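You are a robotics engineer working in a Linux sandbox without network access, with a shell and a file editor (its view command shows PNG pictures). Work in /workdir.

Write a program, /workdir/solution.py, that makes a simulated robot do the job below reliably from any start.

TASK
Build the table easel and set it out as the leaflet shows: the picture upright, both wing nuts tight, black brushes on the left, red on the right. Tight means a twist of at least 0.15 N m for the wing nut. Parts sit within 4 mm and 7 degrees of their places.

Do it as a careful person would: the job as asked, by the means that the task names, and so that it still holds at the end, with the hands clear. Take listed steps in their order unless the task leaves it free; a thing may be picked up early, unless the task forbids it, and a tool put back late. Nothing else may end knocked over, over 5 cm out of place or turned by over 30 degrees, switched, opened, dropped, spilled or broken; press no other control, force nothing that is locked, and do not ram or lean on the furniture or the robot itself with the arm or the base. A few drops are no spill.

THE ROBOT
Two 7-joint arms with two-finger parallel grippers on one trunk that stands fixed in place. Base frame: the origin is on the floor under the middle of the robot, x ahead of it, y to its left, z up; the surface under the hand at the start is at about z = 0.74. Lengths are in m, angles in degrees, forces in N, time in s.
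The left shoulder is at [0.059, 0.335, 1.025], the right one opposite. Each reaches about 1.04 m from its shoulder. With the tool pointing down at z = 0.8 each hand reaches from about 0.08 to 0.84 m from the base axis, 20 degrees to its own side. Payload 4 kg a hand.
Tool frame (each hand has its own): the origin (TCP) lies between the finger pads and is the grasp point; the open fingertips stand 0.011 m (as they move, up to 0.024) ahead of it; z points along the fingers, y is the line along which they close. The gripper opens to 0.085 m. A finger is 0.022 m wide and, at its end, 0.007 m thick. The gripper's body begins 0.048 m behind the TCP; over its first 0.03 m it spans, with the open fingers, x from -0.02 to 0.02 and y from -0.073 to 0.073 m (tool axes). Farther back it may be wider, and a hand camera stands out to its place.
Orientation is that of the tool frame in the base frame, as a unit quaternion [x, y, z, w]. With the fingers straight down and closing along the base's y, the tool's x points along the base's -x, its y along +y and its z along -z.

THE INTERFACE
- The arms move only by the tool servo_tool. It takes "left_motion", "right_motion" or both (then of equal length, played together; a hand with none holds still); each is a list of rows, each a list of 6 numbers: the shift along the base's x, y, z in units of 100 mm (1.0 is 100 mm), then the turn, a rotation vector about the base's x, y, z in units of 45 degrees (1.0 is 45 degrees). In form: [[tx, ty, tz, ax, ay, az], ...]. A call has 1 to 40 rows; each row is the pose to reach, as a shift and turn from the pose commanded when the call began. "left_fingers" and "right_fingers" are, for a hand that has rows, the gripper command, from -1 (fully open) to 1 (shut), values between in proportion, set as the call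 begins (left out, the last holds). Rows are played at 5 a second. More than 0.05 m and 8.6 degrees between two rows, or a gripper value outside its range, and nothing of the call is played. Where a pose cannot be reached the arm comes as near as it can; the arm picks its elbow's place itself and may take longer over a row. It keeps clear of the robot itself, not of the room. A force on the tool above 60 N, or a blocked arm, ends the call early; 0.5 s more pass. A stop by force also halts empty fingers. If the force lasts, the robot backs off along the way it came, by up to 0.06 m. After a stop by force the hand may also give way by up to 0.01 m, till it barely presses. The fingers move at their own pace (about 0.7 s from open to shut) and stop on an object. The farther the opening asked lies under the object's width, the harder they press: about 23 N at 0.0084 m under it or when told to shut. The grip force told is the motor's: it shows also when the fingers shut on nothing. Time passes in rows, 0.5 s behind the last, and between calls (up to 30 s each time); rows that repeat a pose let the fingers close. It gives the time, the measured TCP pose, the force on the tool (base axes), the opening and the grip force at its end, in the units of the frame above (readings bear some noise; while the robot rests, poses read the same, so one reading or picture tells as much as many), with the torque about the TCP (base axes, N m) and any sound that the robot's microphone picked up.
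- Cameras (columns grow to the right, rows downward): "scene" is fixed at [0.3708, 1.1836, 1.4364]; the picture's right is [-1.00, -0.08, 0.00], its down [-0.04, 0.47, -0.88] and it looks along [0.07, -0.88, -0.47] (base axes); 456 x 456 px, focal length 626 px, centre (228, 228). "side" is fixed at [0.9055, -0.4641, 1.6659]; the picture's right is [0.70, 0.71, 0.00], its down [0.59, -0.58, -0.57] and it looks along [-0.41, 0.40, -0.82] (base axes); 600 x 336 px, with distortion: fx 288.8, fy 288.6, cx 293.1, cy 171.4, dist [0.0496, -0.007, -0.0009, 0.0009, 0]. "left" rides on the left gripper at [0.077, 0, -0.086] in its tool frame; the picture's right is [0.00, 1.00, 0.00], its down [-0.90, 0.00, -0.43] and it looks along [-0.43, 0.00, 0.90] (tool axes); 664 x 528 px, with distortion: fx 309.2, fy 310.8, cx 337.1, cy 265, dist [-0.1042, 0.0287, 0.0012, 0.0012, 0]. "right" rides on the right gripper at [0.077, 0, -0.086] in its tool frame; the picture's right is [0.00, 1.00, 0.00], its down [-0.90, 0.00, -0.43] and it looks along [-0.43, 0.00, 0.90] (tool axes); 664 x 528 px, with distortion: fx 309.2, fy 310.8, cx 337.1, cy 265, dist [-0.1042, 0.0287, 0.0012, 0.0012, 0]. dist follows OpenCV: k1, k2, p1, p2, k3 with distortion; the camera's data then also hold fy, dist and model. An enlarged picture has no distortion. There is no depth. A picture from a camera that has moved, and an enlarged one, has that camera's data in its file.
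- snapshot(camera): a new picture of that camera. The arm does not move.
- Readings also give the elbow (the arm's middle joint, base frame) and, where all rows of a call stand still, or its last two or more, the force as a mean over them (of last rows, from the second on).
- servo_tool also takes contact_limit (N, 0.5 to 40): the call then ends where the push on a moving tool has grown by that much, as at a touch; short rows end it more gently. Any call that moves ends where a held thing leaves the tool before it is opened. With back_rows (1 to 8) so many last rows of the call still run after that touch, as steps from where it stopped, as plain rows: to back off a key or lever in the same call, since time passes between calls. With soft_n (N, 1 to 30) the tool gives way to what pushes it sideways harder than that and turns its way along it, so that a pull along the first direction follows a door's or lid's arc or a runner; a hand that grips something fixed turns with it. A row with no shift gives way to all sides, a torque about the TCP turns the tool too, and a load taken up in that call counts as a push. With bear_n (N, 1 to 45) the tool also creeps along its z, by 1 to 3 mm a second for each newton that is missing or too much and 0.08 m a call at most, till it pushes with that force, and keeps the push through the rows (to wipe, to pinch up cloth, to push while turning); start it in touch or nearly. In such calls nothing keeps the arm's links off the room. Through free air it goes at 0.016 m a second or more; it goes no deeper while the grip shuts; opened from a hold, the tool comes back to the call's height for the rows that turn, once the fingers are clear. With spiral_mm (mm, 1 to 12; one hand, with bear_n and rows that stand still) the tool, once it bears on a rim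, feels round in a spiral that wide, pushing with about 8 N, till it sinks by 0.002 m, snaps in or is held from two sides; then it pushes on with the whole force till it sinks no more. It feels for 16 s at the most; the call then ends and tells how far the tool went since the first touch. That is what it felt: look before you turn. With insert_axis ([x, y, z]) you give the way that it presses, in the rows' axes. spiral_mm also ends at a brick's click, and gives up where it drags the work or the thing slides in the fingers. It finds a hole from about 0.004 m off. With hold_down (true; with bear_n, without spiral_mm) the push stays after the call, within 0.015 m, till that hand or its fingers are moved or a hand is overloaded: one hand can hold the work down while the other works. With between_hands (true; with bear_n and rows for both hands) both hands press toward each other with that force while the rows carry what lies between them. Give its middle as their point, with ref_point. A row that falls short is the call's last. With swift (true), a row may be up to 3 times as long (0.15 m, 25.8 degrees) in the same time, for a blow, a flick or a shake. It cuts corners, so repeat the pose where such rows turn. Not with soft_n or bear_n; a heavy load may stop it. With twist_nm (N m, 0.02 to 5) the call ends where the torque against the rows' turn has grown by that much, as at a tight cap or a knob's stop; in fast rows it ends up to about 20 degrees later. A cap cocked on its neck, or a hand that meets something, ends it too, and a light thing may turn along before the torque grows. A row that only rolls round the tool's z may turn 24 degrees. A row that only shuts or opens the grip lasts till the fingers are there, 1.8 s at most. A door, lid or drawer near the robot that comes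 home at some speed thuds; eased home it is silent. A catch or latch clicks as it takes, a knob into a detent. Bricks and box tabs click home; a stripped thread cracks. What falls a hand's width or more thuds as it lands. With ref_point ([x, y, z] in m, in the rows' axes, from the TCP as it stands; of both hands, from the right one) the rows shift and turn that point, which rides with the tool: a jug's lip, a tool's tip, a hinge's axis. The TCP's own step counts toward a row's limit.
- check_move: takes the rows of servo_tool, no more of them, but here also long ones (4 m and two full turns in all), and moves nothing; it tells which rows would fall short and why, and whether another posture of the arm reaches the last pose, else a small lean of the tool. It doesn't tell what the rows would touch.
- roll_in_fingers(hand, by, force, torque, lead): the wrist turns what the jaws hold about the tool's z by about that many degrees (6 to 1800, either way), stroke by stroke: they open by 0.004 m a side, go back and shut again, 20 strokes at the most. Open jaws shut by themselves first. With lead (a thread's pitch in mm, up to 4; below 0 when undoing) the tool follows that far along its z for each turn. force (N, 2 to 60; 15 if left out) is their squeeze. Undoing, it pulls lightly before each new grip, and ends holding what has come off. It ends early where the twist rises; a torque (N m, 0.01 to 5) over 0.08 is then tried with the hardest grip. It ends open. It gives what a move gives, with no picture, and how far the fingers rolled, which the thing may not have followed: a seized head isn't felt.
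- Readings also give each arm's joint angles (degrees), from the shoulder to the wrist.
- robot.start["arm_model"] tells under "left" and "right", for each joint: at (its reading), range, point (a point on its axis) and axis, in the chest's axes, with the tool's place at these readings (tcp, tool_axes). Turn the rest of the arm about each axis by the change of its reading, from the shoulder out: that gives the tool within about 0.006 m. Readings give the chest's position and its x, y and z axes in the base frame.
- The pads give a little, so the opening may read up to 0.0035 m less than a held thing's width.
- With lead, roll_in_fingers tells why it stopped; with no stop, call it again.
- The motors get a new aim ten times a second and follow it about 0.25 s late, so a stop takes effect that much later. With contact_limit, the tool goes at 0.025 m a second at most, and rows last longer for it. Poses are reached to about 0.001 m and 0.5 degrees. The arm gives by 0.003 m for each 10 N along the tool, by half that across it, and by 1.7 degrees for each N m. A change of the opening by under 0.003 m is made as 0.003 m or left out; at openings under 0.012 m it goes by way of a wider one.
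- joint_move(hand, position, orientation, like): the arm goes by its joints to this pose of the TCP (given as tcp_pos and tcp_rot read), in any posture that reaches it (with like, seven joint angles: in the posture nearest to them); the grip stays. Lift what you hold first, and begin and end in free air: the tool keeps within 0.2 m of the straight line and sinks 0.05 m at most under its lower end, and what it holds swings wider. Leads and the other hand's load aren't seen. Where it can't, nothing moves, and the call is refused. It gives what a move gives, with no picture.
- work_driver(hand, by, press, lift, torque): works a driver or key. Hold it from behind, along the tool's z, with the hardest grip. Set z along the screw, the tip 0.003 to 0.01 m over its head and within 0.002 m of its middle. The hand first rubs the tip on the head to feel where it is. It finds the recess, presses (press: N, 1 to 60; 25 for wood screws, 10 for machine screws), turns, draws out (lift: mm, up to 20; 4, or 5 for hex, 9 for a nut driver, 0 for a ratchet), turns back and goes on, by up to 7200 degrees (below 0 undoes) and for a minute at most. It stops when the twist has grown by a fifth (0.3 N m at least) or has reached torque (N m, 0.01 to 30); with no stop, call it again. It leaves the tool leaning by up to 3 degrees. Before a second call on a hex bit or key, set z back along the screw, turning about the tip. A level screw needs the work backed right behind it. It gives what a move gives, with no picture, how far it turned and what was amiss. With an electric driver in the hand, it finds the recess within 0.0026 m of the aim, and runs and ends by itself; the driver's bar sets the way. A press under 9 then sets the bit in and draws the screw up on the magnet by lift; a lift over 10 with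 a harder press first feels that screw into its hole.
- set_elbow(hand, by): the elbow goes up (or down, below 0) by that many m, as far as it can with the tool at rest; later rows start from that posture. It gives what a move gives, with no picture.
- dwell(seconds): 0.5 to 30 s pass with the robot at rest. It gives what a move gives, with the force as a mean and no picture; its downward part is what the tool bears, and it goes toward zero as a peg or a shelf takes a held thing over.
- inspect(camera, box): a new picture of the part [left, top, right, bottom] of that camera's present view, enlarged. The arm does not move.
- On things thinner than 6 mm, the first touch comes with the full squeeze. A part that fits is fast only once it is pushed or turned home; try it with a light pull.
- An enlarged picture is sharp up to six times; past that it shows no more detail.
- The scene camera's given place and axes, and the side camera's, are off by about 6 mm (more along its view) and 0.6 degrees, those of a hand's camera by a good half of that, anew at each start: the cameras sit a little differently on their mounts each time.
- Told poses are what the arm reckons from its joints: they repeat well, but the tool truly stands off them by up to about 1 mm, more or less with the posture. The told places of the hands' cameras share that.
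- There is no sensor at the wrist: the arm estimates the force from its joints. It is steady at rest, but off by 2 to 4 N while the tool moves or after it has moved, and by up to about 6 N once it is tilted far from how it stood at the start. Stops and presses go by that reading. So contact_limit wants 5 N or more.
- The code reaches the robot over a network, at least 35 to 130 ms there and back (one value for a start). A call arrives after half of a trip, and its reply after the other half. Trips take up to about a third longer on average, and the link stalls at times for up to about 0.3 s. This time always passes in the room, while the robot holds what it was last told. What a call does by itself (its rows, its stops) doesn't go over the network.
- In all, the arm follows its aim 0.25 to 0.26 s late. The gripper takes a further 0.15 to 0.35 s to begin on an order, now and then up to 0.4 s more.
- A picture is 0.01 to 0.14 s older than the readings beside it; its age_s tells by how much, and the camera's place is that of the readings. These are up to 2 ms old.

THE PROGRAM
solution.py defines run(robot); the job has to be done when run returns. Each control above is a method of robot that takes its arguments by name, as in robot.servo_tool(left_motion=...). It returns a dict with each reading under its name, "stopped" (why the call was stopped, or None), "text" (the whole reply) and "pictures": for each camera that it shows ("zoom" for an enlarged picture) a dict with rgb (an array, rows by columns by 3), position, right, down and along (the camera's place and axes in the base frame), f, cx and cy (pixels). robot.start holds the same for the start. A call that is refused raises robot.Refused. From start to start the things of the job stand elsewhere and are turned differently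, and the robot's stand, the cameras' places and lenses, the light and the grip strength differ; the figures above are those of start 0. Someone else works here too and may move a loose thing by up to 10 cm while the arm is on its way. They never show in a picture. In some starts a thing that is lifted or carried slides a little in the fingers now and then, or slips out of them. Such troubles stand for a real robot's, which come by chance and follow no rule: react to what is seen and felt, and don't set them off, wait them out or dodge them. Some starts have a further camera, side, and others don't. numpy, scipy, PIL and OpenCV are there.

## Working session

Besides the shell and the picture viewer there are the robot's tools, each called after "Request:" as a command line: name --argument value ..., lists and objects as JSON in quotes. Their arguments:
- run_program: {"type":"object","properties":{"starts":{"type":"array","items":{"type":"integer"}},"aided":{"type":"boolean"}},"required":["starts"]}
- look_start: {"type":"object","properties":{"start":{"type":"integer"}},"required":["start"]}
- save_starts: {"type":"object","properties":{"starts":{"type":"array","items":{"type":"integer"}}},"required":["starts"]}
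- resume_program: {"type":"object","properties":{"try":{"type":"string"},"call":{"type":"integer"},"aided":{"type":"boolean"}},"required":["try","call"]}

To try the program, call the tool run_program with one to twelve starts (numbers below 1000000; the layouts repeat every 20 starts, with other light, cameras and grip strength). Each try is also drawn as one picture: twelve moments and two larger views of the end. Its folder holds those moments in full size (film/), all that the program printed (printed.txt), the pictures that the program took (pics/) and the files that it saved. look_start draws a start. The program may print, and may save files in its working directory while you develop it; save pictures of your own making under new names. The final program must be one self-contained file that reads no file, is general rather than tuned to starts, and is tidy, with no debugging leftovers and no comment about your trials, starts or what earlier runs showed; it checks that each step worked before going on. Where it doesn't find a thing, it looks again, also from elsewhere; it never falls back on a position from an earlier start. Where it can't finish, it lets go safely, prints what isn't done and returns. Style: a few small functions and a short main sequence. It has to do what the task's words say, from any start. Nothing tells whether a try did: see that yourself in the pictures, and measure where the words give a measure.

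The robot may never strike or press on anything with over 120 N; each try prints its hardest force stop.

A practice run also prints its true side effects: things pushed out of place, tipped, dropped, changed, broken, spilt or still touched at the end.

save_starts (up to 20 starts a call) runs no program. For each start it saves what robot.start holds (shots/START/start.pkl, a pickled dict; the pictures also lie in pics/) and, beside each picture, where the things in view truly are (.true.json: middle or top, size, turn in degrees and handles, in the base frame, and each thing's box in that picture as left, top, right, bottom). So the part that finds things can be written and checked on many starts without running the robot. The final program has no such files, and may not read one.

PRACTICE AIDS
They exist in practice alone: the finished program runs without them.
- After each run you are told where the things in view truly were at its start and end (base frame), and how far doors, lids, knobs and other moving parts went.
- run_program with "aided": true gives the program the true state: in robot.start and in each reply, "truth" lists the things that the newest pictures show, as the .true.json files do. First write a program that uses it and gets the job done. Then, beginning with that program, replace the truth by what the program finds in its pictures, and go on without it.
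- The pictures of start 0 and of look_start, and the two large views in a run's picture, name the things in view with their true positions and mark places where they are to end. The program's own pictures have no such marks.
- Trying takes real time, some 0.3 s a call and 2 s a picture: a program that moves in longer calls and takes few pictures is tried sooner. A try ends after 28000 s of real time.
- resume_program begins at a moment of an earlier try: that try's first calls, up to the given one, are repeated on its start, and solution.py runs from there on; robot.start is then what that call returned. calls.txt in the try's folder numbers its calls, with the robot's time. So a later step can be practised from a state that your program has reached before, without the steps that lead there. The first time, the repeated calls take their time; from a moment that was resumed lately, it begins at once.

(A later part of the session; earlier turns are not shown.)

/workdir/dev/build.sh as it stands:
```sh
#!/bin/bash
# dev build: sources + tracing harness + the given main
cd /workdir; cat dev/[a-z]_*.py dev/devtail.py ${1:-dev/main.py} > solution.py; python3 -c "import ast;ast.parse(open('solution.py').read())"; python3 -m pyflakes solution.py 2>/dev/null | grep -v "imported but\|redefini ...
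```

```bash
cd /workdir; cat dev/k_job.py dev/devtail.py dev/main.py dev/log.sh dev/show.py dev/sub.py dev/offsim.py dev/fake.py
```

```text
# ----------------------------------------------------------------------------------------------
# The job
# ----------------------------------------------------------------------------------------------
# The leaflet's steps: the kind of part, its colour, and its seat in the base's frame.
STEPS = [
    ('upright', None, FOOT @ at(0, -60)), ('upright', None, FOOT @ at(0, 60)),
    ('peg', None, FOOT @ at(-9, 60, 50)), ('peg', None, FOOT @ at(-9, -60, 50)),
    ('ledge', None, FOOT @ at(-7, 0, 57)), ('picture', None, FOOT @ at(-15.5, 0, 73)),
    ('clamp bar', None, FOOT @ at(-7, 0, 178)), ('head rail', None, FOOT @ at(0, 0, 205)),
    ('washer', None, FOOT @ at(0, 60, 215)), ('washer', None, FOOT @ at(0, -60, 215)),
    ('nut', None, FOOT @ at(0, 60, 217)), ('nut', None, FOOT @ at(0, -60, 217)),
    ('palette', None, at(-64.2, 0, 18.4)), ('pot', None, at(-62.2, 112.2, 18.4)), ('pot', None, at(-62.2, -112.2, 18.4)),
    ('brush', 'black', at(72, 128.2, 18.4)), ('brush', 'black', at(18, 128.2, 18.4)),
    ('brush', 'red', at(72, -128.2, 18.4)), ('brush', 'red', at(18, -128.2, 18.4)),
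]


def loose_parts(bench, kind, colour):
    """The parts of that kind that are still to be built in. If none is known, one is searched for."""
    parts = [part for part in bench.all(kind) if part.seat is None and part.colour == colour]
    if not parts:
        parts = [Part(kind, find(bench, kind, place_of(bench.base.pose), bench.strays))]
        parts[0].colour = colour
        bench.parts += parts
        bench.note(bench.strays)
    return parts


def refind(bench, part):
    """Searches for a part that was dropped or has been moved."""
    bench.parts.remove(part)
    part.pose, part.failed = find(bench, part.kind, np.array([*part.middle[:2], TABLE])), []
    bench.parts.append(part)
    bench.note(bench.strays)


def fit(bench, kind, colour, seat):
    """Puts a part in its seat or, if no grip serves for that, sets it down in a handier way. Tells which it did."""
    plans = [(plan(bench, part, seat_goals(part, seat_of(bench, seat))), part) for part in loose_parts(bench, kind, colour)]
    (cost, hand, grip, goal), part = min(plans, key=lambda option: option[0][0])
    if hand:
        take(hand, part, grip, placing(goal, grip))
        put_in(hand, seat, goal.turned)
        return sits_in(hand, part, seat)
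    cost, hand, grip, goal = plan(bench, part, rest_goals(bench, part, part.pose))
    if not hand:
        raise Trouble(f'no grip on the {kind} is within reach')
    take(hand, part, grip, placing(goal, grip))
    set_down(hand, goal)
    checkpoint(bench, 'set down ' + kind)
    return False


def free_hands(bench):
    """After a trouble: draws the hands back, and sets down what they hold."""
    for hand in bench.hands.values():
        hand.pose = hand.felt
        if hand.load:
            hand.go(moved(hand.pose, 0.02 * hand.load.pose[:3, 2]), step=0.005, contact_limit=12)
            goal = plan(bench, hand.load, rest_goals(bench, hand.load, rx(180)), hand)[3]
            if goal:
                set_down(hand, goal)
        elif hand.gap_finder()(hand.pose) < ROOM:
            hand.back_off(0.04)


def do_step(bench, kind, colour, seat):
    """Tries one of the leaflet's steps till it is done. Tells whether it is."""
    lost = None
    for _ in range(7):
        try:
            if lost:
                refind(bench, lost)
            lost = None
            if fit(bench, kind, colour, seat):
                return True
        except Trouble as trouble:
            trace('TROUBLE', kind, trouble)
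            if lost:
                return False
            lost = getattr(trouble, 'part', None)
            free_hands(bench)
    return False


import pickle, time, re
np.set_printoptions(precision=2, suppress=True, linewidth=200)
def fmt(v):
    if isinstance(v, np.ndarray) and v.shape == (4, 4):
        return '<%s|%s>' % (' '.join('%.1f' % x for x in v[:3, 3] * 1000), ' '.join('%.1f' % x for x in turn_of(v)))
    if isinstance(v, (float, np.floating)): return '%.3g' % v
    return str(v)
class Spy:
    def __init__(self, robot):
        self.r = robot; self.n = 0; self.t = robot.start.get('time', 0); self.views = []
        self.start = robot.start; self.Refused = robot.Refused; self.last = robot.start
    def odd(self, name, text):
        text = text.replace('the force on the tool changed by as much as was asked', 'TOUCH').replace("; the commanded pose now lies on the row's line, as far along as the tool got", '')
        trace('  *', name, text[:400])
    def __getattr__(self, name):
        def call(**kw):
            r = getattr(self.r, name)(**kw); self.n += 1; self.t = r.get('time', self.t)
            if 'time' in r: self.last = r
            odd = [l for l in r.get('text', '').split('\n') if l.strip() and not re.match(r'(time|left_|right_|chest|picture|Picture|\w+ joints allow)', l.strip())]
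            if odd and name not in ('snapshot', 'inspect'): self.odd(name, ' / '.join(odd))
            return r
        return call
SPY = None
LOGF = []
STIFF = []
def trace(*a):
    LOGF.append('[%d %.0fs] ' % (SPY.n if SPY else 0, SPY.t if SPY else 0) + ' '.join(fmt(v) for v in a))
    if not SPY: print(LOGF[-1])
def state_of(bench, full=False):
    return dict(parts=[{k: v for k, v in vars(p).items() if k != 'shape'} for p in bench.parts], clutter=bench.clutter, strays=np.float32(bench.strays) if full else None,
                hands={s: dict(mount=h.mount.copy(), bias=h.bias, pose=h.pose, hold=h.hold, taken=h.taken, width=h.width, opening=h.opening, joints=h.joints,
                               load=bench.parts.index(h.load) if h.load else None) for s, h in bench.hands.items()})
def restore(bench, st):
    bench.parts = []
    for d in st['parts']:
        p = Part(d['kind'], d['pose']); vars(p).update(d); bench.parts.append(p); p.pose = p.pose.copy(); p.pose[:3, :3] = Rotation.from_matrix(p.pose[:3, :3]).as_matrix()
    bench.clutter = st['clutter']
    if st.get('strays') is not None: bench.strays = st['strays'].astype(float)
    for s, d in st['hands'].items():
        h = bench.hands[s]; h.mount[:] = d['mount']; h.bias, h.pose, h.hold = d['bias'], d['pose'], d['hold']
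        h.taken = d.get('taken'); h.width = d.get('width', 0)
        h.load = bench.parts[d['load']] if d['load'] is not None else None
STATES = {}
LOOKS = []
_look = Hand.look
def look(self, *a, **k):
    v = _look(self, *a, **k)
    LOOKS.append(dict(n=SPY.n, side=self.side, screens=v.screens, state=state_of(self.bench)))
    return v
Hand.look = look
def checkpoint(bench, name):
    STATES[SPY.n] = state_of(bench, True); trace('=== checkpoint', name)
def dev_run(robot, body, resume=None):
    global SPY
    SPY = Spy(robot)
    if resume:
        old = pickle.load(open('/workdir/runs/%s/dev.pkl' % resume[0], 'rb'))
        SPY.start = {**old['start'], **{k: v for k, v in robot.start.items() if k != 'pictures'}}
        SPY.start['pictures'] = old['start']['pictures']; SPY.start['arm_model'] = old['start']['arm_model']; SPY.n = resume[1]
        STATES.update({k: v for k, v in old['states'].items() if k <= resume[1]})
    t0 = time.time()
    try:
        bench = Bench(SPY)
        if resume: restore(bench, old['states'][resume[-1]]); STATES[resume[1]] = old['states'][resume[-1]]
        body(bench)
    except Exception:
        import traceback; e = traceback.format_exc(); trace('EXC', ' < '.join(re.findall(r'line (\d+, in \w+)', e)[::-1][:6]), e.strip().split('\n')[-1]); print(LOGF[-1][-300:])
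    trace('real', time.time() - t0, 'cpu', time.process_time()); print(LOGF[-1])
    open('log.txt', 'w').write('\n'.join(LOGF) + '\n')
    pickle.dump(dict(start=SPY.start, states=STATES, looks=LOOKS, stiff=STIFF), open('dev.pkl', 'wb'))
def body(bench):
    if not bench.parts:
        survey(bench); checkpoint(bench,'survey')
    for h in bench.hands.values():
        if h.load: free_hands(bench)
    for kind,colour,seat in STEPS:
        if not any(p.seat is not None and np.allclose(p.seat,seat) for p in bench.parts):
            ok=do_step(bench,kind,colour,seat); checkpoint(bench,'done %s %s'%(kind,ok))
            if not ok: print('gave up at',kind); break
def run(robot): dev_run(robot, body, RESUME)
RESUME=None
#!/bin/bash
# log.sh run [pattern]: the run's log without the routine lines
grep -v "  upright <\|^ *[~^]*$\|^    " /workdir/runs/$1*/log.txt | grep -E "${2:-.}" | cut -c1-${W:-230}
# show.py run cols zoom kind[:i]|all n1 n2 ... : views with the model overlay, cropped about a part
exec(open('/workdir/dev/tools.py').read())
D=load_run(sys.argv[1]); cols=int(sys.argv[2]); size=int(sys.argv[3]); what=sys.argv[4]; ims=[]
for a in sys.argv[5:]:
    plain=a.endswith('p'); n=int(a.rstrip('p'))
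    v=view_at(D,n); later=[l for l in D['looks'] if l['n']>n]
    b=bench_at(D,v.state); k=1
    if what!='all':
        kind,i,half=(what.split(':')+['0','40'])[:3] if what.count(':')<2 else what.split(':')
        p=b.all(kind)[int(i)]; c=v.project(corners_of(p.boxes).mean(0)[None])[0]; r=float(half)*MM*v.focal[0]/np.linalg.norm(corners_of(p.boxes).mean(0)-place_of(v.pose))
        k=size/(2*r)
    else: k=size/v.size[0]
    k=min(k,8)
    im=cv2.resize(np.ascontiguousarray(v.rgb[:,:,::-1]),None,fx=k,fy=k,interpolation=cv2.INTER_CUBIC)
    if not plain:
      for p in b.parts:
        P,T=v.contour(p.shape,p.pose,b.screens(p))
        for u,w in v.project(carry(p.pose,P)): cv2.circle(im,(int(round(((u+.5)*k-.5)*16)),int(round(((w+.5)*k-.5)*16))),14,(255,0,255),-1,cv2.LINE_AA,4)
    if what!='all': im=cv2.getRectSubPix(im,(size,size),tuple(map(float,c*k)))
    cv2.putText(im,str(n),(4,14),0,.5,(0,255,255),1); ims.append(im)
sheet(ims,cols)
def sub(f,a,b,c=1):
    f='/workdir/dev/'+f; s=open(f).read(); assert a in s,(f,a); open(f,'w').write(s.replace(a,b) if c==0 else s.replace(a,b,c))
def between(f,a,b,new):
    f='/workdir/dev/'+f; s=open(f).read(); i=s.index(a); j=s.index(b,i) if b else len(s); open(f,'w').write(s[:i]+new+s[j:])
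# offline kinematic run of the whole job: offsim.py [-v] n..
import sys; A=sys.argv[1:]; __name__='x'
exec(open('/workdir/dev/plantest.py').read()); exec(open('/workdir/dev/fake.py').read())
NUTS=pickle.load(open('/workdir/dev/nuts.pkl','rb')) if os.path.exists('/workdir/dev/nuts.pkl') else {}
Hand.look=_look; checkpoint=lambda *a:0; LOG=[]
def trace(*a):
    LOG.append(a)
    if '-v' in A and a[0] in ('plan','TROUBLE','hold','short','stroke'): print('  ',*map(fmt,a))
refine=lambda views,shape,pose,*a,**k:(pose,1.0); relocate=refine
View.__init__.__defaults__; _take=take
def take(hand,part,grip,then):
    _f=hand.fingers
    def f(o):
        if o==0: R.width[hand.side]=grip.width
        _f(o)
    hand.fingers=f
    try: _take(hand,part,grip,then)
    finally: del hand.fingers
    OUT.append('%s %s%.1f'%(part.kind[:3],hand.side[0],[l for l in LOG if l[0]=='plan' and len(l)>5 and l[5] is grip.pose][-1][2]))
_drive=Hand.drive
def drive(self,*a):
    gap=self.gap_finder(); g=[]; R.watch=lambda s,T:g.append(gap(T)); _drive(self,*a); R.watch=None
    if min(g)<0.002: OUT.append('[gap %.0f]'%(min(g)*1000))
Hand.drive=drive
def world(n):
    b=make(n); T=truth(n); bar=T['easel clamp bar'][0]; rng=np.random.default_rng(n)
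    if n in (1,5,6,17): b.all('clamp bar')[0].pose=shift(*bar[:2],.74+.005*(n==6))@rz(bar[3])@RESTS['clamp bar'][0]
    for p,c in zip(b.all('brush'),('black','red','black','red')): p.colour=c
    t=b.all('small tray')[0].pose
    for P in NUTS.get(n,{}).get('nuts') or [t@at(-120,40,6)@rz(rng.uniform(0,360))@RESTS['nut'][1],t@at(-60,-170,0)@rz(rng.uniform(0,360))@RESTS['nut'][2]]: b.parts.append(Part('nut',P))
    return b.parts,NUTS.get(n,{}).get('clutter',NO_BOXES)
if 'lib' not in A:
  for n in [int(a) for a in A if a[0]!='-']:
    R=Fake(n); b=Bench(R); b.parts,b.clutter=world(n); OUT=[]; t=time.time()
    for h in b.hands.values(): h.park()
    for kind,colour,seat in STEPS:
        k=len(LOG)
        try: ok=do_step(b,kind,colour,seat)
        except Trouble as e: ok=False; OUT.append('EXC '+str(e))
        OUT+=['T:'+str(l[2])[:30] for l in LOG[k:] if l[0]=='TROUBLE'][:2]
        if not ok:
            OUT.append(kind+' FAIL'); p=[p for p in b.all(kind) if p.seat is None and p.colour==colour][0]; p.pose=seat_of(b,seat); p.seat=seat
            for h in b.hands.values(): h.load=None
    print(n,'cpu %.0f sim %.0f swing %.0f calls %d'%(time.time()-t,R.t,R.swing,R.n),' '.join(OUT),flush=True)
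# offline stand-in for the robot: kinematics only
class Fake:
    class Refused(Exception): pass
    def __init__(self, n):
        self.start = pickle.load(open(f'/workdir/shots/{n}/start.pkl', 'rb')); self.now = {k: v for k, v in self.start.items() if k != 'pictures'}
        self.ch = {s: Chain(self.start, s) for s in SIDES}; self.q = {s: np.array(self.start[s + '_joint angles'], float) for s in SIDES}
        self.cmd = {s: self.ch[s].forward(self.q[s])[0][0] for s in SIDES}; self.t = 0; self.n = 0; self.bench = None; self.swing = 0; self.watch = None; self.width = {}
        for s in SIDES: self.put(s); self.start.update(self.now)
    def put(self, s):
        T = self.ch[s].forward(self.q[s])[0][0]
        self.now.update({s + '_tcp_pos': place_of(T), s + '_tcp_rot': Rotation.from_matrix(T[:3, :3]).as_quat(), s + '_joint angles': self.q[s].copy()})
        if self.watch: self.watch(s, T)
    def reply(self, stop=None, **k): self.n += 1; return dict(self.now, stopped=stop, time=self.t, text='', **k)
    def servo_tool(self, **kw):
        for s in SIDES:
            rows = kw.get(s + '_motion')
            if rows is None: continue
            assert 1 <= len(rows) <= 40
            if s + '_fingers' in kw:
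                o = (1 - kw[s + '_fingers']) / 2 * FULL_OPENING; self.now[s + '_opening'] = max(o, self.width.pop(s, 0)); self.t += .8
            c0 = last = self.cmd[s]
            for r in np.array(rows):
                T = shift(*place_of(c0) + r[:3] / 10) @ turn(r[3:] * 45) @ shift(*-place_of(c0)) @ c0
                d, a = apart(last, T); roll = abs(turn_of(inv(last) @ T)[2]) > .999 * a
                assert d < .0501 and a < (24.01 if roll else 8.61), (d, a)
                q, ok = self.ch[s].solve(T, self.q[s][None]); self.q[s] = q[0]; last = T; self.put(s); self.t += .2
                if not ok[0] or (abs(q[0]) > (175, 126, 175, 145, 175, 117, 175)).any(): print('   !! short', s, q[0])
            self.cmd[s] = last
        self.t += .6
        return self.reply()
    def joint_move(self, hand, position, orientation, like):
        q0 = self.q[hand]; d = abs(np.array(like) - q0).max(); self.t += 1 + d / 17; self.swing += 1 + d / 17
        for q in np.linspace(q0, like, int(d / 4) + 2)[1:]: self.q[hand] = q; self.put(hand)
        self.cmd[hand] = self.ch[hand].forward(self.q[hand])[0][0]
        return self.reply()
    def pic(self, s):
        C = self.ch[s].forward(self.q[s])[0][0] @ CAMERA
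        return dict(self.start['pictures'][s], rgb=np.zeros((528, 664, 3), np.uint8), position=place_of(C), right=C[:3, 0], down=C[:3, 1], along=C[:3, 2])
    def snapshot(self, camera): return self.reply(pictures={camera: self.pic(camera)})
    def inspect(self, camera, box): return self.reply(pictures={'zoom': self.pic(camera)})
```

```bash
cd /workdir; ls runs | tail -12; sed -i "s/^RESUME=.*/RESUME=('025_start5',491)/" dev/main.py; dev/build.sh; tail -3 solution.py; dev/log.sh 025 'checkpoint' | tail -8
```

```text
022_start16
022_start17
022_start2
022_start5
022_start6
023_start0
023_start12
023_start5
024_start5
025_start5
026_start5
027_start5
            if not ok: print('gave up at',kind); break
def run(robot): dev_run(robot, body, RESUME)
RESUME=('025_start5',491)
[465 818s] === checkpoint set down nut
[478 836s] === checkpoint set down nut
[491 855s] === checkpoint set down nut
[501 876s] === checkpoint hover nut
[508 883s] === checkpoint lined up
[511 890s] === checkpoint touch
[520 899s] === checkpoint turned
[526 906s] === checkpoint open
```

Request:
resume_program --try "025_start5" --call 491

```text
start 5: the program ran to its end; ended at 1624 s after 408 calls; force stops 0; side effects: none; picture: runs/028_start5/film.png
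truly, at the start (base frame, m): easel base middle [0.461, -0.004, 0.77], turned -91.0 degrees; easel upright middle [0.563, 0.368, 0.859], turned -87.0 degrees; ledge peg middle [0.384, -0.215, 0.761], turned -90.0 degrees; steel washer middle [0.38, -0.315, 0.756], turned -90.0 degrees; blue water pot middle [0.628, -0.307, 0.761], turned 36.0 degrees; easel upright middle [0.569, 0.248, 0.859], turned -87.0 degrees; ledge peg middle [0.384, -0.265, 0.761], turned -90.0 degrees; steel washer middle [0.38, -0.365, 0.756], turned -90.0 degrees; blue water pot middle [0.477, -0.543, 0.761], turned 23.0 degrees; easel ledge middle [0.458, 0.302, 0.757], turned -87.0 degrees; painted landscape block middle [0.513, 0.305, 0.798], turned -87.0 degrees; easel clamp bar middle [0.733, 0.119, 0.747], turned 57.0 degrees; easel head rail middle [0.33, 0.295, 0.758], turned -87.0 degrees; four well china palette middle [0.441, -0.29, 0.754], turned -90.0 degrees; black mop paintbrush middle [0.558, -0.215, 0.83], turned -90.0 degrees; black mop paintbrush middle [0.558, -0.315, 0.83], turned -90.0 degrees
truly, at the end (base frame, m): easel base middle [0.467, 0.019, 0.77], turned -83.0 degrees; easel upright middle [0.549, -0.032, 0.875], turned -83.0 degrees; ledge peg middle [0.517, 0.085, 0.815], turned -92.0 degrees; blue water pot middle [0.628, -0.307, 0.761], turned 36.0 degrees; easel upright middle [0.534, 0.087, 0.875], turned -83.0 degrees; blue water pot middle [0.477, -0.543, 0.761], turned 23.0 degrees; easel ledge middle [0.526, 0.026, 0.833], turned -83.0 degrees; painted landscape block middle [0.529, 0.028, 0.891], turned -83.0 degrees; easel clamp bar middle [0.549, 0.029, 0.944], turned -83.0 degrees; easel head rail middle [0.562, 0.031, 0.97], turned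 -83.0 degrees; four well china palette middle [0.441, -0.29, 0.754], turned -90.0 degrees; black mop paintbrush middle [0.558, -0.215, 0.83], turned -90.0 degrees; black mop paintbrush middle [0.558, -0.315, 0.83], turned -90.0 degrees; red sable paintbrush middle [0.558, -0.265, 0.826], turned -90.0 degrees; red sable paintbrush middle [0.558, -0.365, 0.826], turned -90.0 degrees; wing nut middle [0.393, -0.039, 0.772], turned 178.0 degrees
gave up at nut
[899 1624s] real 958 cpu 94.3
```

```bash
cd /workdir; W=190 dev/log.sh 028 | grep -v "feed\|  group" | head -150
```

```text
[491 855s] plan nut 2.76 26 left <0.0 -3.8 28.3|-122.0 -122.0 -10.7> <0.0 0.0 0.0|0.0 0.0 -60.0>
[498 871s] gripped 14.3 14 [0.  0.  2.4]
[500 873s] held nut <-0.2 -0.1 -0.3|0.0 0.3 0.0> 0.738
[502 876s] held nut <-0.2 -0.0 -0.8|-0.0 -0.2 -0.0> 0.881
[504 879s] === checkpoint hover nut
[505 879s] held nut <-0.3 0.1 -0.7|0.0 -0.5 0.0> 0.857
[507 881s]   stud <-0.6 0.3 0.0|-0.0 -0.0 -0.0> 0.984
[507 881s] off <-0.4 -26.1 28.3|-0.0 0.2 -0.1>
[509 884s] held nut <-0.2 -0.0 -0.6|0.0 0.1 0.0> 1
[509 884s] off <-0.1 0.2 15.7|0.5 -0.2 -0.1>
[511 885s] held nut <-0.2 -0.0 -0.5|0.0 0.3 0.0> 0.786
[511 885s] off <-0.2 -0.1 12.4|0.2 -0.0 -0.1>
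[513 890s]   * servo_tool stopped in row 16 (left hand): TOUCH
[515 894s] tip -2.5
[522 907s]   nut <-0.5 0.5 1.1|-0.0 -0.0 -0.0> 0.857
[522 907s] === checkpoint started
[522 907s] fork 1.62 left 7
[525 916s]   nut <0.1 -0.4 1.2|0.0 -0.0 -0.2> 0.875
[530 924s]   * servo_tool stopped in row 16 (left hand): TOUCH
[530 924s] height 10.4
[531 926s]   * servo_tool stopped in row 5 (left hand): the torque grew by the amount asked; the commanded pose is now the measured one
[531 926s] stroke met 29.3 9.2
[552 944s] tighten False 71.7 0.125 4.1 3.7
[556 952s] stroke None 178 4.1
[560 962s] stroke None 359 4.1
[564 972s] stroke None 540 4.1
[568 984s] stroke None 721 4.1
[572 994s] stroke None 902 4.1
[576 1005s] stroke None 1.08e+03 4.1
[580 1015s] stroke None 1.26e+03 4.1
[584 1026s] stroke None 1.45e+03 4.1
[588 1037s] stroke None 1.63e+03 4.1
[592 1047s] stroke None 1.81e+03 4.1
[596 1058s] stroke None 1.99e+03 8.2
[600 1069s] stroke None 2.17e+03 12.2
[604 1077s]   * servo_tool stopped in row 4 (left hand): the held thing left the tool; the commanded pose is now the measured one
[604 1077s] stroke met 2.19e+03 9.2
[625 1095s] tighten False 71.7 0.145 8.2 8.2
[629 1102s] stroke None 2.28e+03 9.2
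[633 1115s] stroke None 2.46e+03 13.6
[637 1126s] stroke None 2.64e+03 9.5
[641 1137s] stroke None 2.82e+03 9.2
[645 1147s] stroke None 3e+03 8.5
[649 1157s] stroke None 3.18e+03 8.8
[653 1168s] stroke None 3.37e+03 9.5
[658 1178s] TROUBLE nut the nut did not get tight
[658 1178s] plan nut inf 0
[658 1178s] plan nut 8.29 26 left <-6.1 -2.7 29.1|-166.9 1.3 -29.9> <399.8 -35.5 758.5|-0.0 -0.0 -150.0>
[661 1184s] TROUBLE nut the nut is not where it was
[669 1192s]   rectangle <538.0 164.0 740.0|0.0 0.0 0.0> 0.333
[669 1192s]   rectangle <704.0 -300.0 740.0|0.0 0.0 0.0> 0.309
[669 1192s]   rectangle <698.0 -356.0 740.0|0.0 0.0 0.0> 0.308
[669 1192s]   rectangle <434.0 -86.0 740.0|0.0 0.0 0.0> 0.284
[679 1210s] recognise nut <538.0 164.0 740.0|0.0 0.0 0.0> <539.2 169.9 737.9|17.7 26.5 121.2> 0.409 0.316 [0.3  0.29 0.41 0.37 0.39 0.18 0.37 0.36 0.34 0.34 0.34 0.34]
[690 1234s] recognise nut <704.0 -300.0 740.0|0.0 0.0 0.0> <697.2 -312.1 751.9|-54.4 115.9 19.0> 0.555 0.188 [0.45 0.48 0.49 0.51 0.47 0.49 0.54 0.39 0.46 0.48 0.55 0.55]
[700 1252s] recognise nut <698.0 -356.0 740.0|0.0 0.0 0.0> <717.3 -348.0 749.2|-152.8 -40.1 83.9> 0.489 0.155 [0.4  0.44 0.45 0.43 0.4  0.4  0.47 0.35 0.37 0.49 0.37 0.36]
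[705 1262s] recognise nut <434.0 -86.0 740.0|0.0 0.0 0.0> <425.0 -80.0 759.0|-0.5 -5.6 75.2> 0.426 0.0982 [0.43 0.42 0.33 0.17 0.17 0.2  0.13 0.21 0.22 0.19 0.1  0.17]
[714 1275s]   rectangle <698.0 -286.0 740.0|0.0 0.0 45.0> 0.445
[714 1275s]   rectangle <428.0 486.0 740.0|0.0 0.0 45.0> 0.352
[714 1275s]   rectangle <392.0 152.0 740.0|0.0 0.0 0.0> 0.338
[714 1275s]   rectangle <468.0 482.0 740.0|0.0 0.0 0.0> 0.251
[720 1287s] recognise nut <698.0 -286.0 740.0|0.0 0.0 45.0> <701.7 -307.7 750.8|-79.3 97.4 29.5> 0.576 0.142 [0.47 0.51 0.54 0.46 0.52 0.52 0.49 0.47 0.47 0.51 0.46 0.58]
[726 1301s] recognise nut <428.0 486.0 740.0|0.0 0.0 45.0> <422.6 476.2 740.0|7.5 12.1 79.5> 0.448 0.0771 [0.45 0.44 0.4  0.27 0.26 0.3  0.3  0.35 0.22 0.36 0.24 0.29]
[731 1309s] recognise nut <392.0 152.0 740.0|0.0 0.0 0.0> <387.0 146.9 751.8|49.4 93.5 -77.3> 0.485 0.243 [0.36 0.38 0.25 0.49 0.38 0.   0.36 0.3  0.29 0.25 0.35 0.43]
[736 1322s] recognise nut <468.0 482.0 740.0|0.0 0.0 0.0> <472.3 469.7 750.7|-99.3 90.3 26.7> 0.411 0.13 [0.32 0.39 0.3  0.36 0.3  0.24 0.33 0.31 0.33 0.38 0.41 0.31]
[746 1334s]   rectangle <538.0 166.0 740.0|0.0 0.0 0.0> 0.554
[746 1334s]   rectangle <574.0 -94.0 740.0|0.0 0.0 45.0> 0.368
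[746 1334s]   rectangle <586.0 -116.0 740.0|0.0 0.0 0.0> 0.134
[746 1334s]   rectangle <566.0 -70.0 740.0|0.0 0.0 0.0> 0.132
[751 1345s] recognise nut <538.0 166.0 740.0|0.0 0.0 0.0> <542.3 175.8 754.8|103.4 74.6 -77.0> 0.379 0.321 [0.33 0.36 0.32 0.33 0.28 0.29 0.35 0.31 0.34 0.32 0.34 0.38]
[764 1372s] recognise nut <574.0 -94.0 740.0|0.0 0.0 45.0> <578.4 -80.8 752.2|-148.9 30.1 62.1> 0.507 0 [0.2  0.17 0.35 0.26 0.49 0.21 0.32 0.08 0.   0.51 0.15 0.28]
[774 1393s] recognise nut <586.0 -116.0 740.0|0.0 0.0 0.0> <574.6 -104.1 736.2|-20.9 5.1 55.9> 0.284 0.354 [0.28 0.24 0.28 0.17 0.16 0.25 0.23 0.22 0.19 0.23 0.21 0.21]
[786 1416s] recognise nut <566.0 -70.0 740.0|0.0 0.0 0.0> <575.6 -73.9 758.3|13.9 -2.3 11.5> 0.4 0 [0.4  0.4  0.1  0.25 0.26 0.19 0.21 0.07 0.26 0.31 0.31 0.34]
[795 1428s]   rectangle <266.0 -214.0 740.0|0.0 0.0 0.0> 0.503
[795 1428s]   rectangle <388.0 148.0 740.0|0.0 0.0 0.0> 0.358
[795 1428s]   rectangle <432.0 -90.0 740.0|0.0 0.0 0.0> 0.305
[795 1428s]   rectangle <420.0 480.0 740.0|0.0 0.0 0.0> 0.304
[806 1451s] recognise nut <266.0 -214.0 740.0|0.0 0.0 0.0> <273.3 -217.2 746.7|-77.3 47.6 58.8> 0.796 0.27 [0.37 0.37 0.46 0.7  0.8  0.73 0.64 0.43 0.44 0.66 0.43 0.41]
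[806 1451s] plan nut inf 0
[806 1451s] plan nut 10.4 58 right <-21.3 1.6 10.8|-86.1 44.4 -39.6> <392.0 -40.0 765.5|-37.4 82.0 8.6>
[812 1466s]   * servo_tool stopped in row 7 (right hand): TOUCH
[812 1466s] floor [ 0.02 -0.85 -0.26] [0.8 1.4 1.6]
[814 1468s] gripped 12.2 18 [0.4 1.3 0.8]
[816 1470s] held nut <-1.8 -0.8 -0.2|-0.0 0.6 -0.2> 0.431
[818 1474s] held nut <-1.1 -0.5 -0.4|-0.1 1.0 -0.1> 0.365
[820 1479s]   * servo_tool stopped in row 12 (right hand): TOUCH
[823 1483s] === checkpoint set down nut
[823 1483s] plan nut inf 0
[823 1483s] plan nut 8.45 26 right <-21.3 -12.3 9.0|-71.1 66.3 -66.3> <408.8 -20.5 765.5|-117.0 -19.6 117.0>
[833 1498s] gripped 15.6 18 [4.9 2.3 6.2]
[834 1500s] TROUBLE nut the nut is not where it was
[843 1510s]   rectangle <698.0 -278.0 740.0|0.0 0.0 45.0> 0.531
[843 1510s]   rectangle <434.0 -100.0 740.0|0.0 0.0 45.0> 0.349
[843 1510s]   rectangle <570.0 -106.0 740.0|0.0 0.0 0.0> 0.301
[843 1510s]   rectangle <396.0 -116.0 740.0|0.0 0.0 0.0> 0.286
[853 1530s] recognise nut <698.0 -278.0 740.0|0.0 0.0 45.0> <695.3 -293.4 745.5|6.5 93.6 -31.3> 0.558 0.201 [0.54 0.55 0.51 0.56 0.49 0.45 0.47 0.46 0.55 0.5  0.5  0.41]
[863 1551s] recognise nut <434.0 -100.0 740.0|0.0 0.0 45.0> <429.1 -80.9 760.2|0.4 -9.9 64.4> 0.345 0.281 [0.34 0.33 0.29 0.2  0.26 0.23 0.18 0.19 0.21 0.32 0.31 0.28]
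[868 1563s] recognise nut <570.0 -106.0 740.0|0.0 0.0 0.0> <566.3 -118.0 745.6|-58.3 92.0 23.3> 0.348 0.25 [0.26 0.22 0.29 0.22 0.35 0.2  0.18 0.2  0.21 0.24 0.26 0.35]
[873 1572s] recognise nut <396.0 -116.0 740.0|0.0 0.0 0.0> <382.6 -111.1 761.5|-0.6 3.0 7.2> 0.492 0.197 [0.49 0.32 0.3  0.19 0.3  0.14 0.25 0.2  0.2  0.29 0.25 0.23]
[882 1585s]   rectangle <436.0 -96.0 740.0|0.0 0.0 45.0> 0.347
[882 1585s]   rectangle <394.0 -40.0 740.0|0.0 0.0 0.0> 0.336
[882 1585s]   rectangle <388.0 148.0 740.0|0.0 0.0 0.0> 0.312
[882 1585s]   rectangle <458.0 154.0 740.0|0.0 0.0 0.0> 0.21
[888 1600s] recognise nut <436.0 -96.0 740.0|0.0 0.0 45.0> <437.1 -112.2 759.2|-5.7 9.2 150.7> 0.343 0.317 [0.32 0.33 0.34 0.26 0.21 0.16 0.18 0.22 0.16 0.23 0.26 0.27]
[893 1608s] recognise nut <394.0 -40.0 740.0|0.0 0.0 0.0> <388.6 -40.7 762.2|-28.0 17.2 -87.8> 0.714 0.0702 [0.71 0.71 0.57 0.51 0.4  0.51 0.44 0.44 0.5  0.49 0.44 0.49]
[899 1624s] recognise nut <388.0 148.0 740.0|0.0 0.0 0.0> <394.7 139.6 741.1|-2.5 -8.0 86.1> 0.621 0.466 [0.62 0.53 0.   0.   0.2  0.44 0.   0.35 0.3  0.   0.17 0.  ]
[899 1624s] plan nut inf 0
[899 1624s] plan nut inf 0
[899 1624s] TROUBLE nut no grip on the nut is within reach
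[899 1624s] plan nut inf 0
[899 1624s] plan nut inf 0
[899 1624s] TROUBLE nut no grip on the nut is within reach
[899 1624s] plan nut inf 0
[899 1624s] plan nut inf 0
[899 1624s] TROUBLE nut no grip on the nut is within reach
[899 1624s] === checkpoint done nut False
[899 1624s] real 958 cpu 94.3
```

```bash
cd /workdir; python3 dev/show.py 028_start5 4 300 nut:0:30 509 511 522 525 && ls runs/028_start5/film | head -20
```

```text
00_705s.png
01_750s.png
02_834s.png
03_879s.png
04_978s.png
05_1031s.png
06_1147s.png
07_1208s.png
08_1339s.png
09_1411s.png
10_1566s.png
11_1624s.png
```

View /workdir/runs/028_start5/film.png

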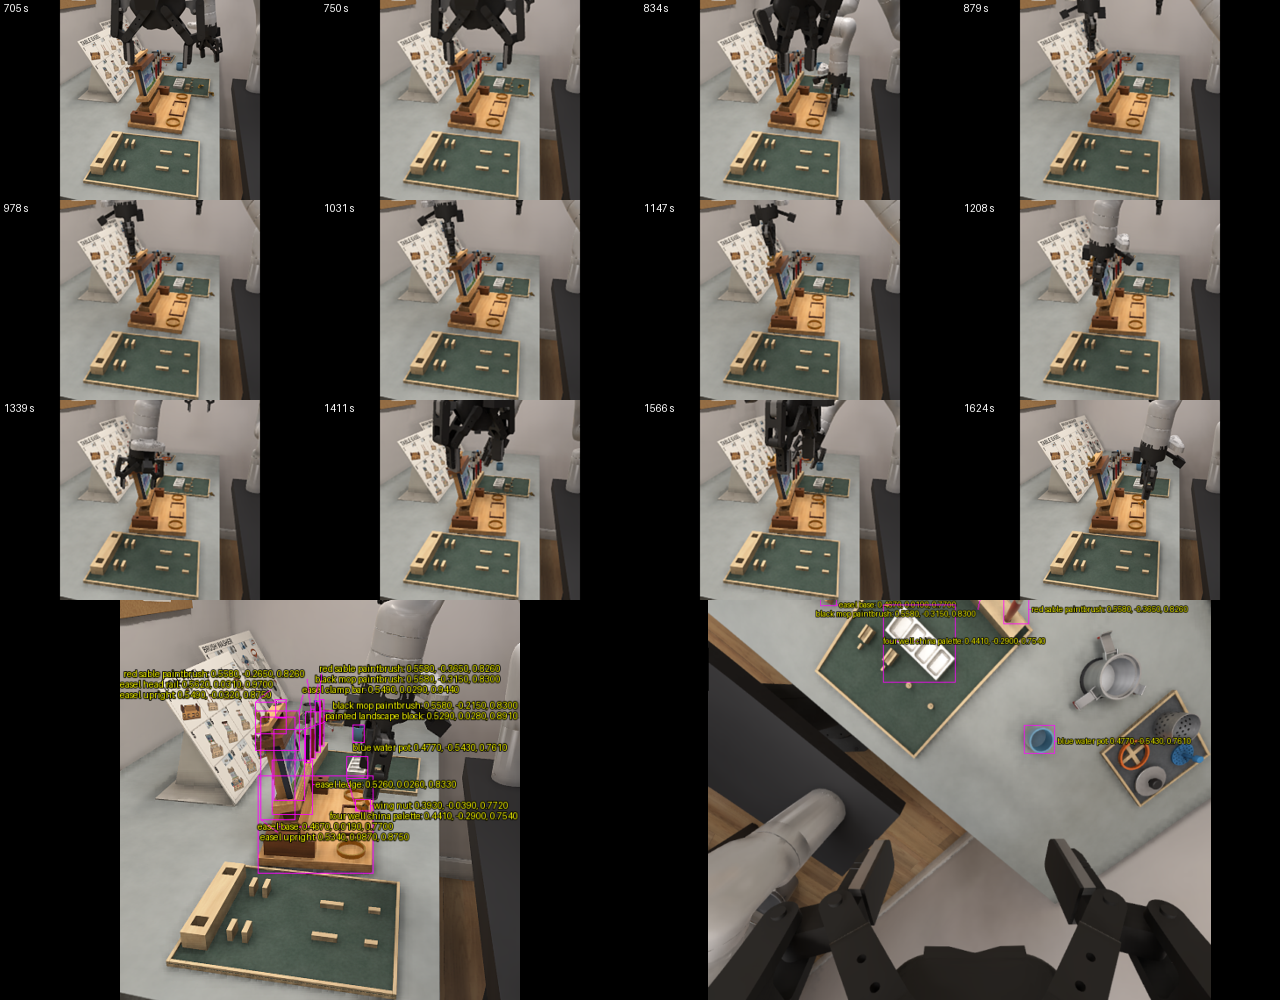

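View /tmp/a.png

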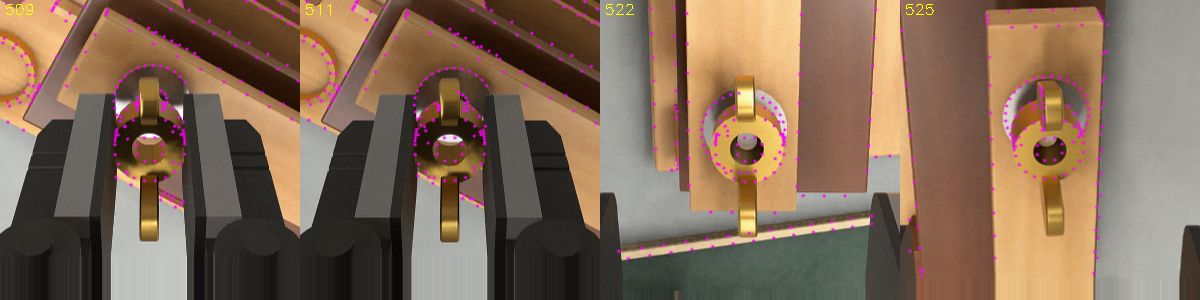

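```bash
cd /workdir; sed -n '528,560p' runs/028_start5/calls.txt | cut -c1-200; cat dev/x3.py; dev/log.sh 026 | tail -30 | cut -c1-160
```

```text
528 919.5 s servo_tool
529 920.6 s servo_tool
530 924.3 s servo_tool
531 926.4 s servo_tool
532 927.5 s servo_tool
533 928.5 s servo_tool
534 930.0 s servo_tool
535 930.8 s servo_tool
536 931.6 s servo_tool
537 932.3 s servo_tool
538 933.1 s servo_tool
539 933.9 s servo_tool
540 934.6 s servo_tool
541 935.6 s servo_tool
542 936.3 s servo_tool
543 937.1 s servo_tool
544 937.9 s servo_tool
545 938.6 s servo_tool
546 939.6 s servo_tool
547 940.6 s servo_tool
548 941.4 s servo_tool
549 942.2 s servo_tool
550 942.9 s servo_tool
551 943.7 s servo_tool
552 944.4 s servo_tool
553 945.8 s servo_tool
554 946.7 s servo_tool
555 947.9 s servo_tool
556 951.8 s servo_tool
557 953.1 s servo_tool
558 956.8 s servo_tool
559 958.1 s servo_tool
560 962.1 s servo_tool
def body(bench):
    hand=bench.hands['left']; nut=bench.all('nut')[0]
    hand.fingers(0.04); hand.pose=hand.felt; hand.go(hand.pose@rz(-10)); hand.fingers(0)
    P=hand.felt; A=turn_of(inv(P)@hand.pose)[2]
    def state(tag): trace(tag, 'cmd %.1f felt %.1f'%(turn_of(inv(P)@hand.pose)[2],turn_of(inv(P)@hand.felt)[2]), 'T %.3f'%(hand.torque@hand.felt[:3,2]), '%.1f'%(hand.opening*1000), SPY.last['left_gripper_force'], hand.force)
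    state('shut')
    def sweep(d,n,lim):
        for k in range(n):
            hand.go(hand.pose@rz(d)); state('step')
            if abs(hand.torque@hand.felt[:3,2])>lim: break
    sweep(-3,12,1); sweep(3,30,.42); checkpoint(bench,'tight'); sweep(-2,12,1); sweep(4,30,.8)
    hand.fingers(.04); state('open'); hand.look()
def run(robot): dev_run(robot, body, RESUME)
RESUME=('026_start5',581)
[564 1003s] stroke 7 <-2.2 -0.2 5.9|13.1 -5.9 167.5> [1.84 0.57 0.95] T 0.039 4.4 5
[567 1009s]   back <-1.1 0.5 6.3|5.1 8.9 0.2> [0.96 0.68 1.13] T -0.050 9.9 0.1
[568 1013s] stroke 8 <-2.5 -0.2 5.4|13.5 -6.0 167.4> [ 1.15 -0.22  1.59] T 0.018 4.4 4
[571 1020s]   back <-1.4 1.0 5.4|5.2 8.8 0.1> [1.35 0.68 0.54] T 0.174 9.9 0.1
[572 1026s] stroke 9 <-2.3 0.0 5.3|13.0 -6.0 167.6> [1.45 0.78 0.52] T -0.015 4.4 6.3
[575 1032s]   back <-1.7 1.0 5.2|5.0 8.7 0.2> [1.07 0.08 1.21] T 0.071 9.9 0.1
[576 1036s] stroke 10 <-2.9 0.3 4.3|13.2 -6.1 167.6> [ 1.57 -0.82  0.68] T -0.009 4.4 4.2
[579 1042s]   back <-1.8 1.0 5.0|5.1 9.0 0.1> [2.17 0.17 0.57] T -0.037 9.9 0.2
[580 1044s]   * servo_tool stopped in row 10 (left hand): the torque grew by the amount asked; the commanded pose is now the measured one
[580 1044s] stroke 11 <-1.3 -1.1 4.6|-3.1 10.2 -93.2> [1.27 0.58 0.66] T -0.263 7.1 16.4
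[581 1044s] === checkpoint stopped
[582 1046s] dwell <-1.0 0.2 4.4|-3.0 10.2 -93.2> [ 0.53 -0.02  2.03] T 0.079 8.8 0
[583 1048s] dwell <-1.0 0.2 4.4|-3.0 10.2 -93.2> [0.63 0.08 2.01] T 0.071 8.8 0
[584 1049s] dwell <-1.0 0.2 4.4|-3.0 10.2 -93.2> [ 0.63 -0.02  2.01] T 0.071 8.8 0
[585 1050s] more -2 <-1.1 0.3 4.4|-2.9 10.4 -91.4> [1.05 0.18 1.11] T 0.128 8.8 0
[586 1051s] more -2 <-1.1 0.3 4.5|-2.7 10.7 -89.5> [0.31 0.29 1.47] T 0.142 8.8 0
[587 1052s] more -2 <-1.4 0.1 4.4|-2.8 10.3 -87.5> [0.38 0.29 0.84] T 0.122 8.8 0.1
[588 1053s] more -2 <-1.4 0.4 4.6|-2.3 10.3 -85.2> [1.36 0.57 1.56] T 0.202 8.8 0
[589 1054s] more 2 <-1.2 0.6 4.3|-2.4 10.0 -87.1> [1.54 0.28 1.01] T 0.118 8.8 0.1
[590 1055s] more 2 <-1.0 0.7 4.0|-2.8 10.4 -89.5> [0.12 0.89 1.01] T 0.089 8.8 0
[591 1056s] more 2 <-1.4 -0.2 4.5|-2.9 10.2 -91.3> [0.78 0.48 1.27] T 0.079 8.8 0
[592 1057s] more 2 <-1.0 0.3 4.4|-2.8 10.4 -93.4> [0.76 0.49 0.66] T 0.084 8.8 0.1
[593 1058s] more 2 <-1.0 -0.0 4.1|-3.5 10.5 -95.0> [0.28 0.68 1.79] T 0.131 8.8 0.3
[594 1059s] more 2 <-0.9 -0.2 4.2|-3.6 10.2 -97.2> [ 0.91 -0.32  1.44] T 0.094 9.2 1.4
[595 1060s] more 2 <-0.9 -0.3 4.2|-3.7 10.2 -99.2> [ 0.75 -0.22  2.09] T 0.016 9.9 2.4
[596 1061s] more 2 <-0.7 0.2 4.1|-3.9 10.3 -100.9> [ 0.   -0.2   0.51] T 0.110 13.3 0.1
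[597 1062s] eased <-1.5 -0.2 4.5|-3.2 10.2 -93.3> [0.55 0.99 1.12] T -0.030 8.5 0
[598 1063s] open <-1.5 -0.1 4.5|-3.2 10.2 -93.3> [0.55 0.99 1.12] T -0.031 40.5 0.1
[600 1065s] nut <-0.2 -0.3 1.1|-0.0 0.0 -9.0> 0.333 <-0.0 0.4 7.9|-0.5 -0.2 172.3>
[600 1065s] real 289 cpu 1.88
```

```bash
cd /workdir; grep -h "shove" runs/02[23]*/log.txt | cut -c1-70 | head -30; grep -h "seated" runs/02[0-3]*/log.txt | awk '{k=$4; if($5=="bar"||$5=="rail")k=k$5; s[k]=s[k]" "$NF} END{for(k in s)print k,s[k]}'; grep -h "group .* 1 inf" runs/02[0-8]*/log.txt | awk '{k=$4; s[k]=s[k]" "$NF} END{for(k in s)print k,s[k]}'
```

```text
[132 251s] shove -1.96 7.38 [-0.14 -0.08 -0.62] [ 0.19 -0.75  1.19]
[149 271s] shove 0.116 13.8 [-0.05 -0.19 -0.15] [0.36 2.53 0.78]
[185 330s] shove -1.09 7.15 [-0.17 -0.55 -0.6 ] [-0.38  1.28 -2.35]
[204 354s] shove 0.292 18.4 [-0.18  0.09 -0.91] [-0.68 -2.69 -2.16]
[121 219s] shove -0.131 7.63 [-0.1   0.53 -0.5 ] [ 0.22 -2.22  1.2 ]
[142 244s] shove -0.989 27.6 [-0.5   0.41 -2.5 ] [-0.38  1.3  -1.97]
[177 296s] shove -1.7 4.92 [-0.05  0.45 -0.28] [-0.33 -1.11 -1.55]
[194 316s] shove -1.13 13 [-0.26  0.05 -1.33] [-0.71  0.14 -3.6 ]
ledge  0.27 0.937 0.941 0.933
washer  0.938 0.941 0.979
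headrail  0.888 0.9
clampbar  0.845 0.941
palette  0.935 0.805 0.844 0.935
upright  0.96 0.853 0.893 0.867 0.947 0.907 0.88 0.933 0.92 0.951 0.951 0.97 0.932 0.806 0.583 0.833 0.806 0.75
brush  1 0.944 0.944 1 1 1 1 0.139 0.5 1 0.972 1 1 1
peg  0.9 0.85 0.8 0.935 0.9 0.85 0.825 0 1 0.857 0.833
picture  0.298 0.784 0.941
ledge  0.935 0.941 0.929
nut  0.779 0.725 0.86 0.907 0.912 0.902 0.902 0.833 0.833 0.263 0.872 0.531
washer  1 1 1 1 1
base  0.871 0.819 0.855
upright  1 1 0.941 1 0.971 0.853
clamp  0.965 0.958
peg  0.982 0.964 0.982 0.942
head  1 1
picture  1 0.926
```

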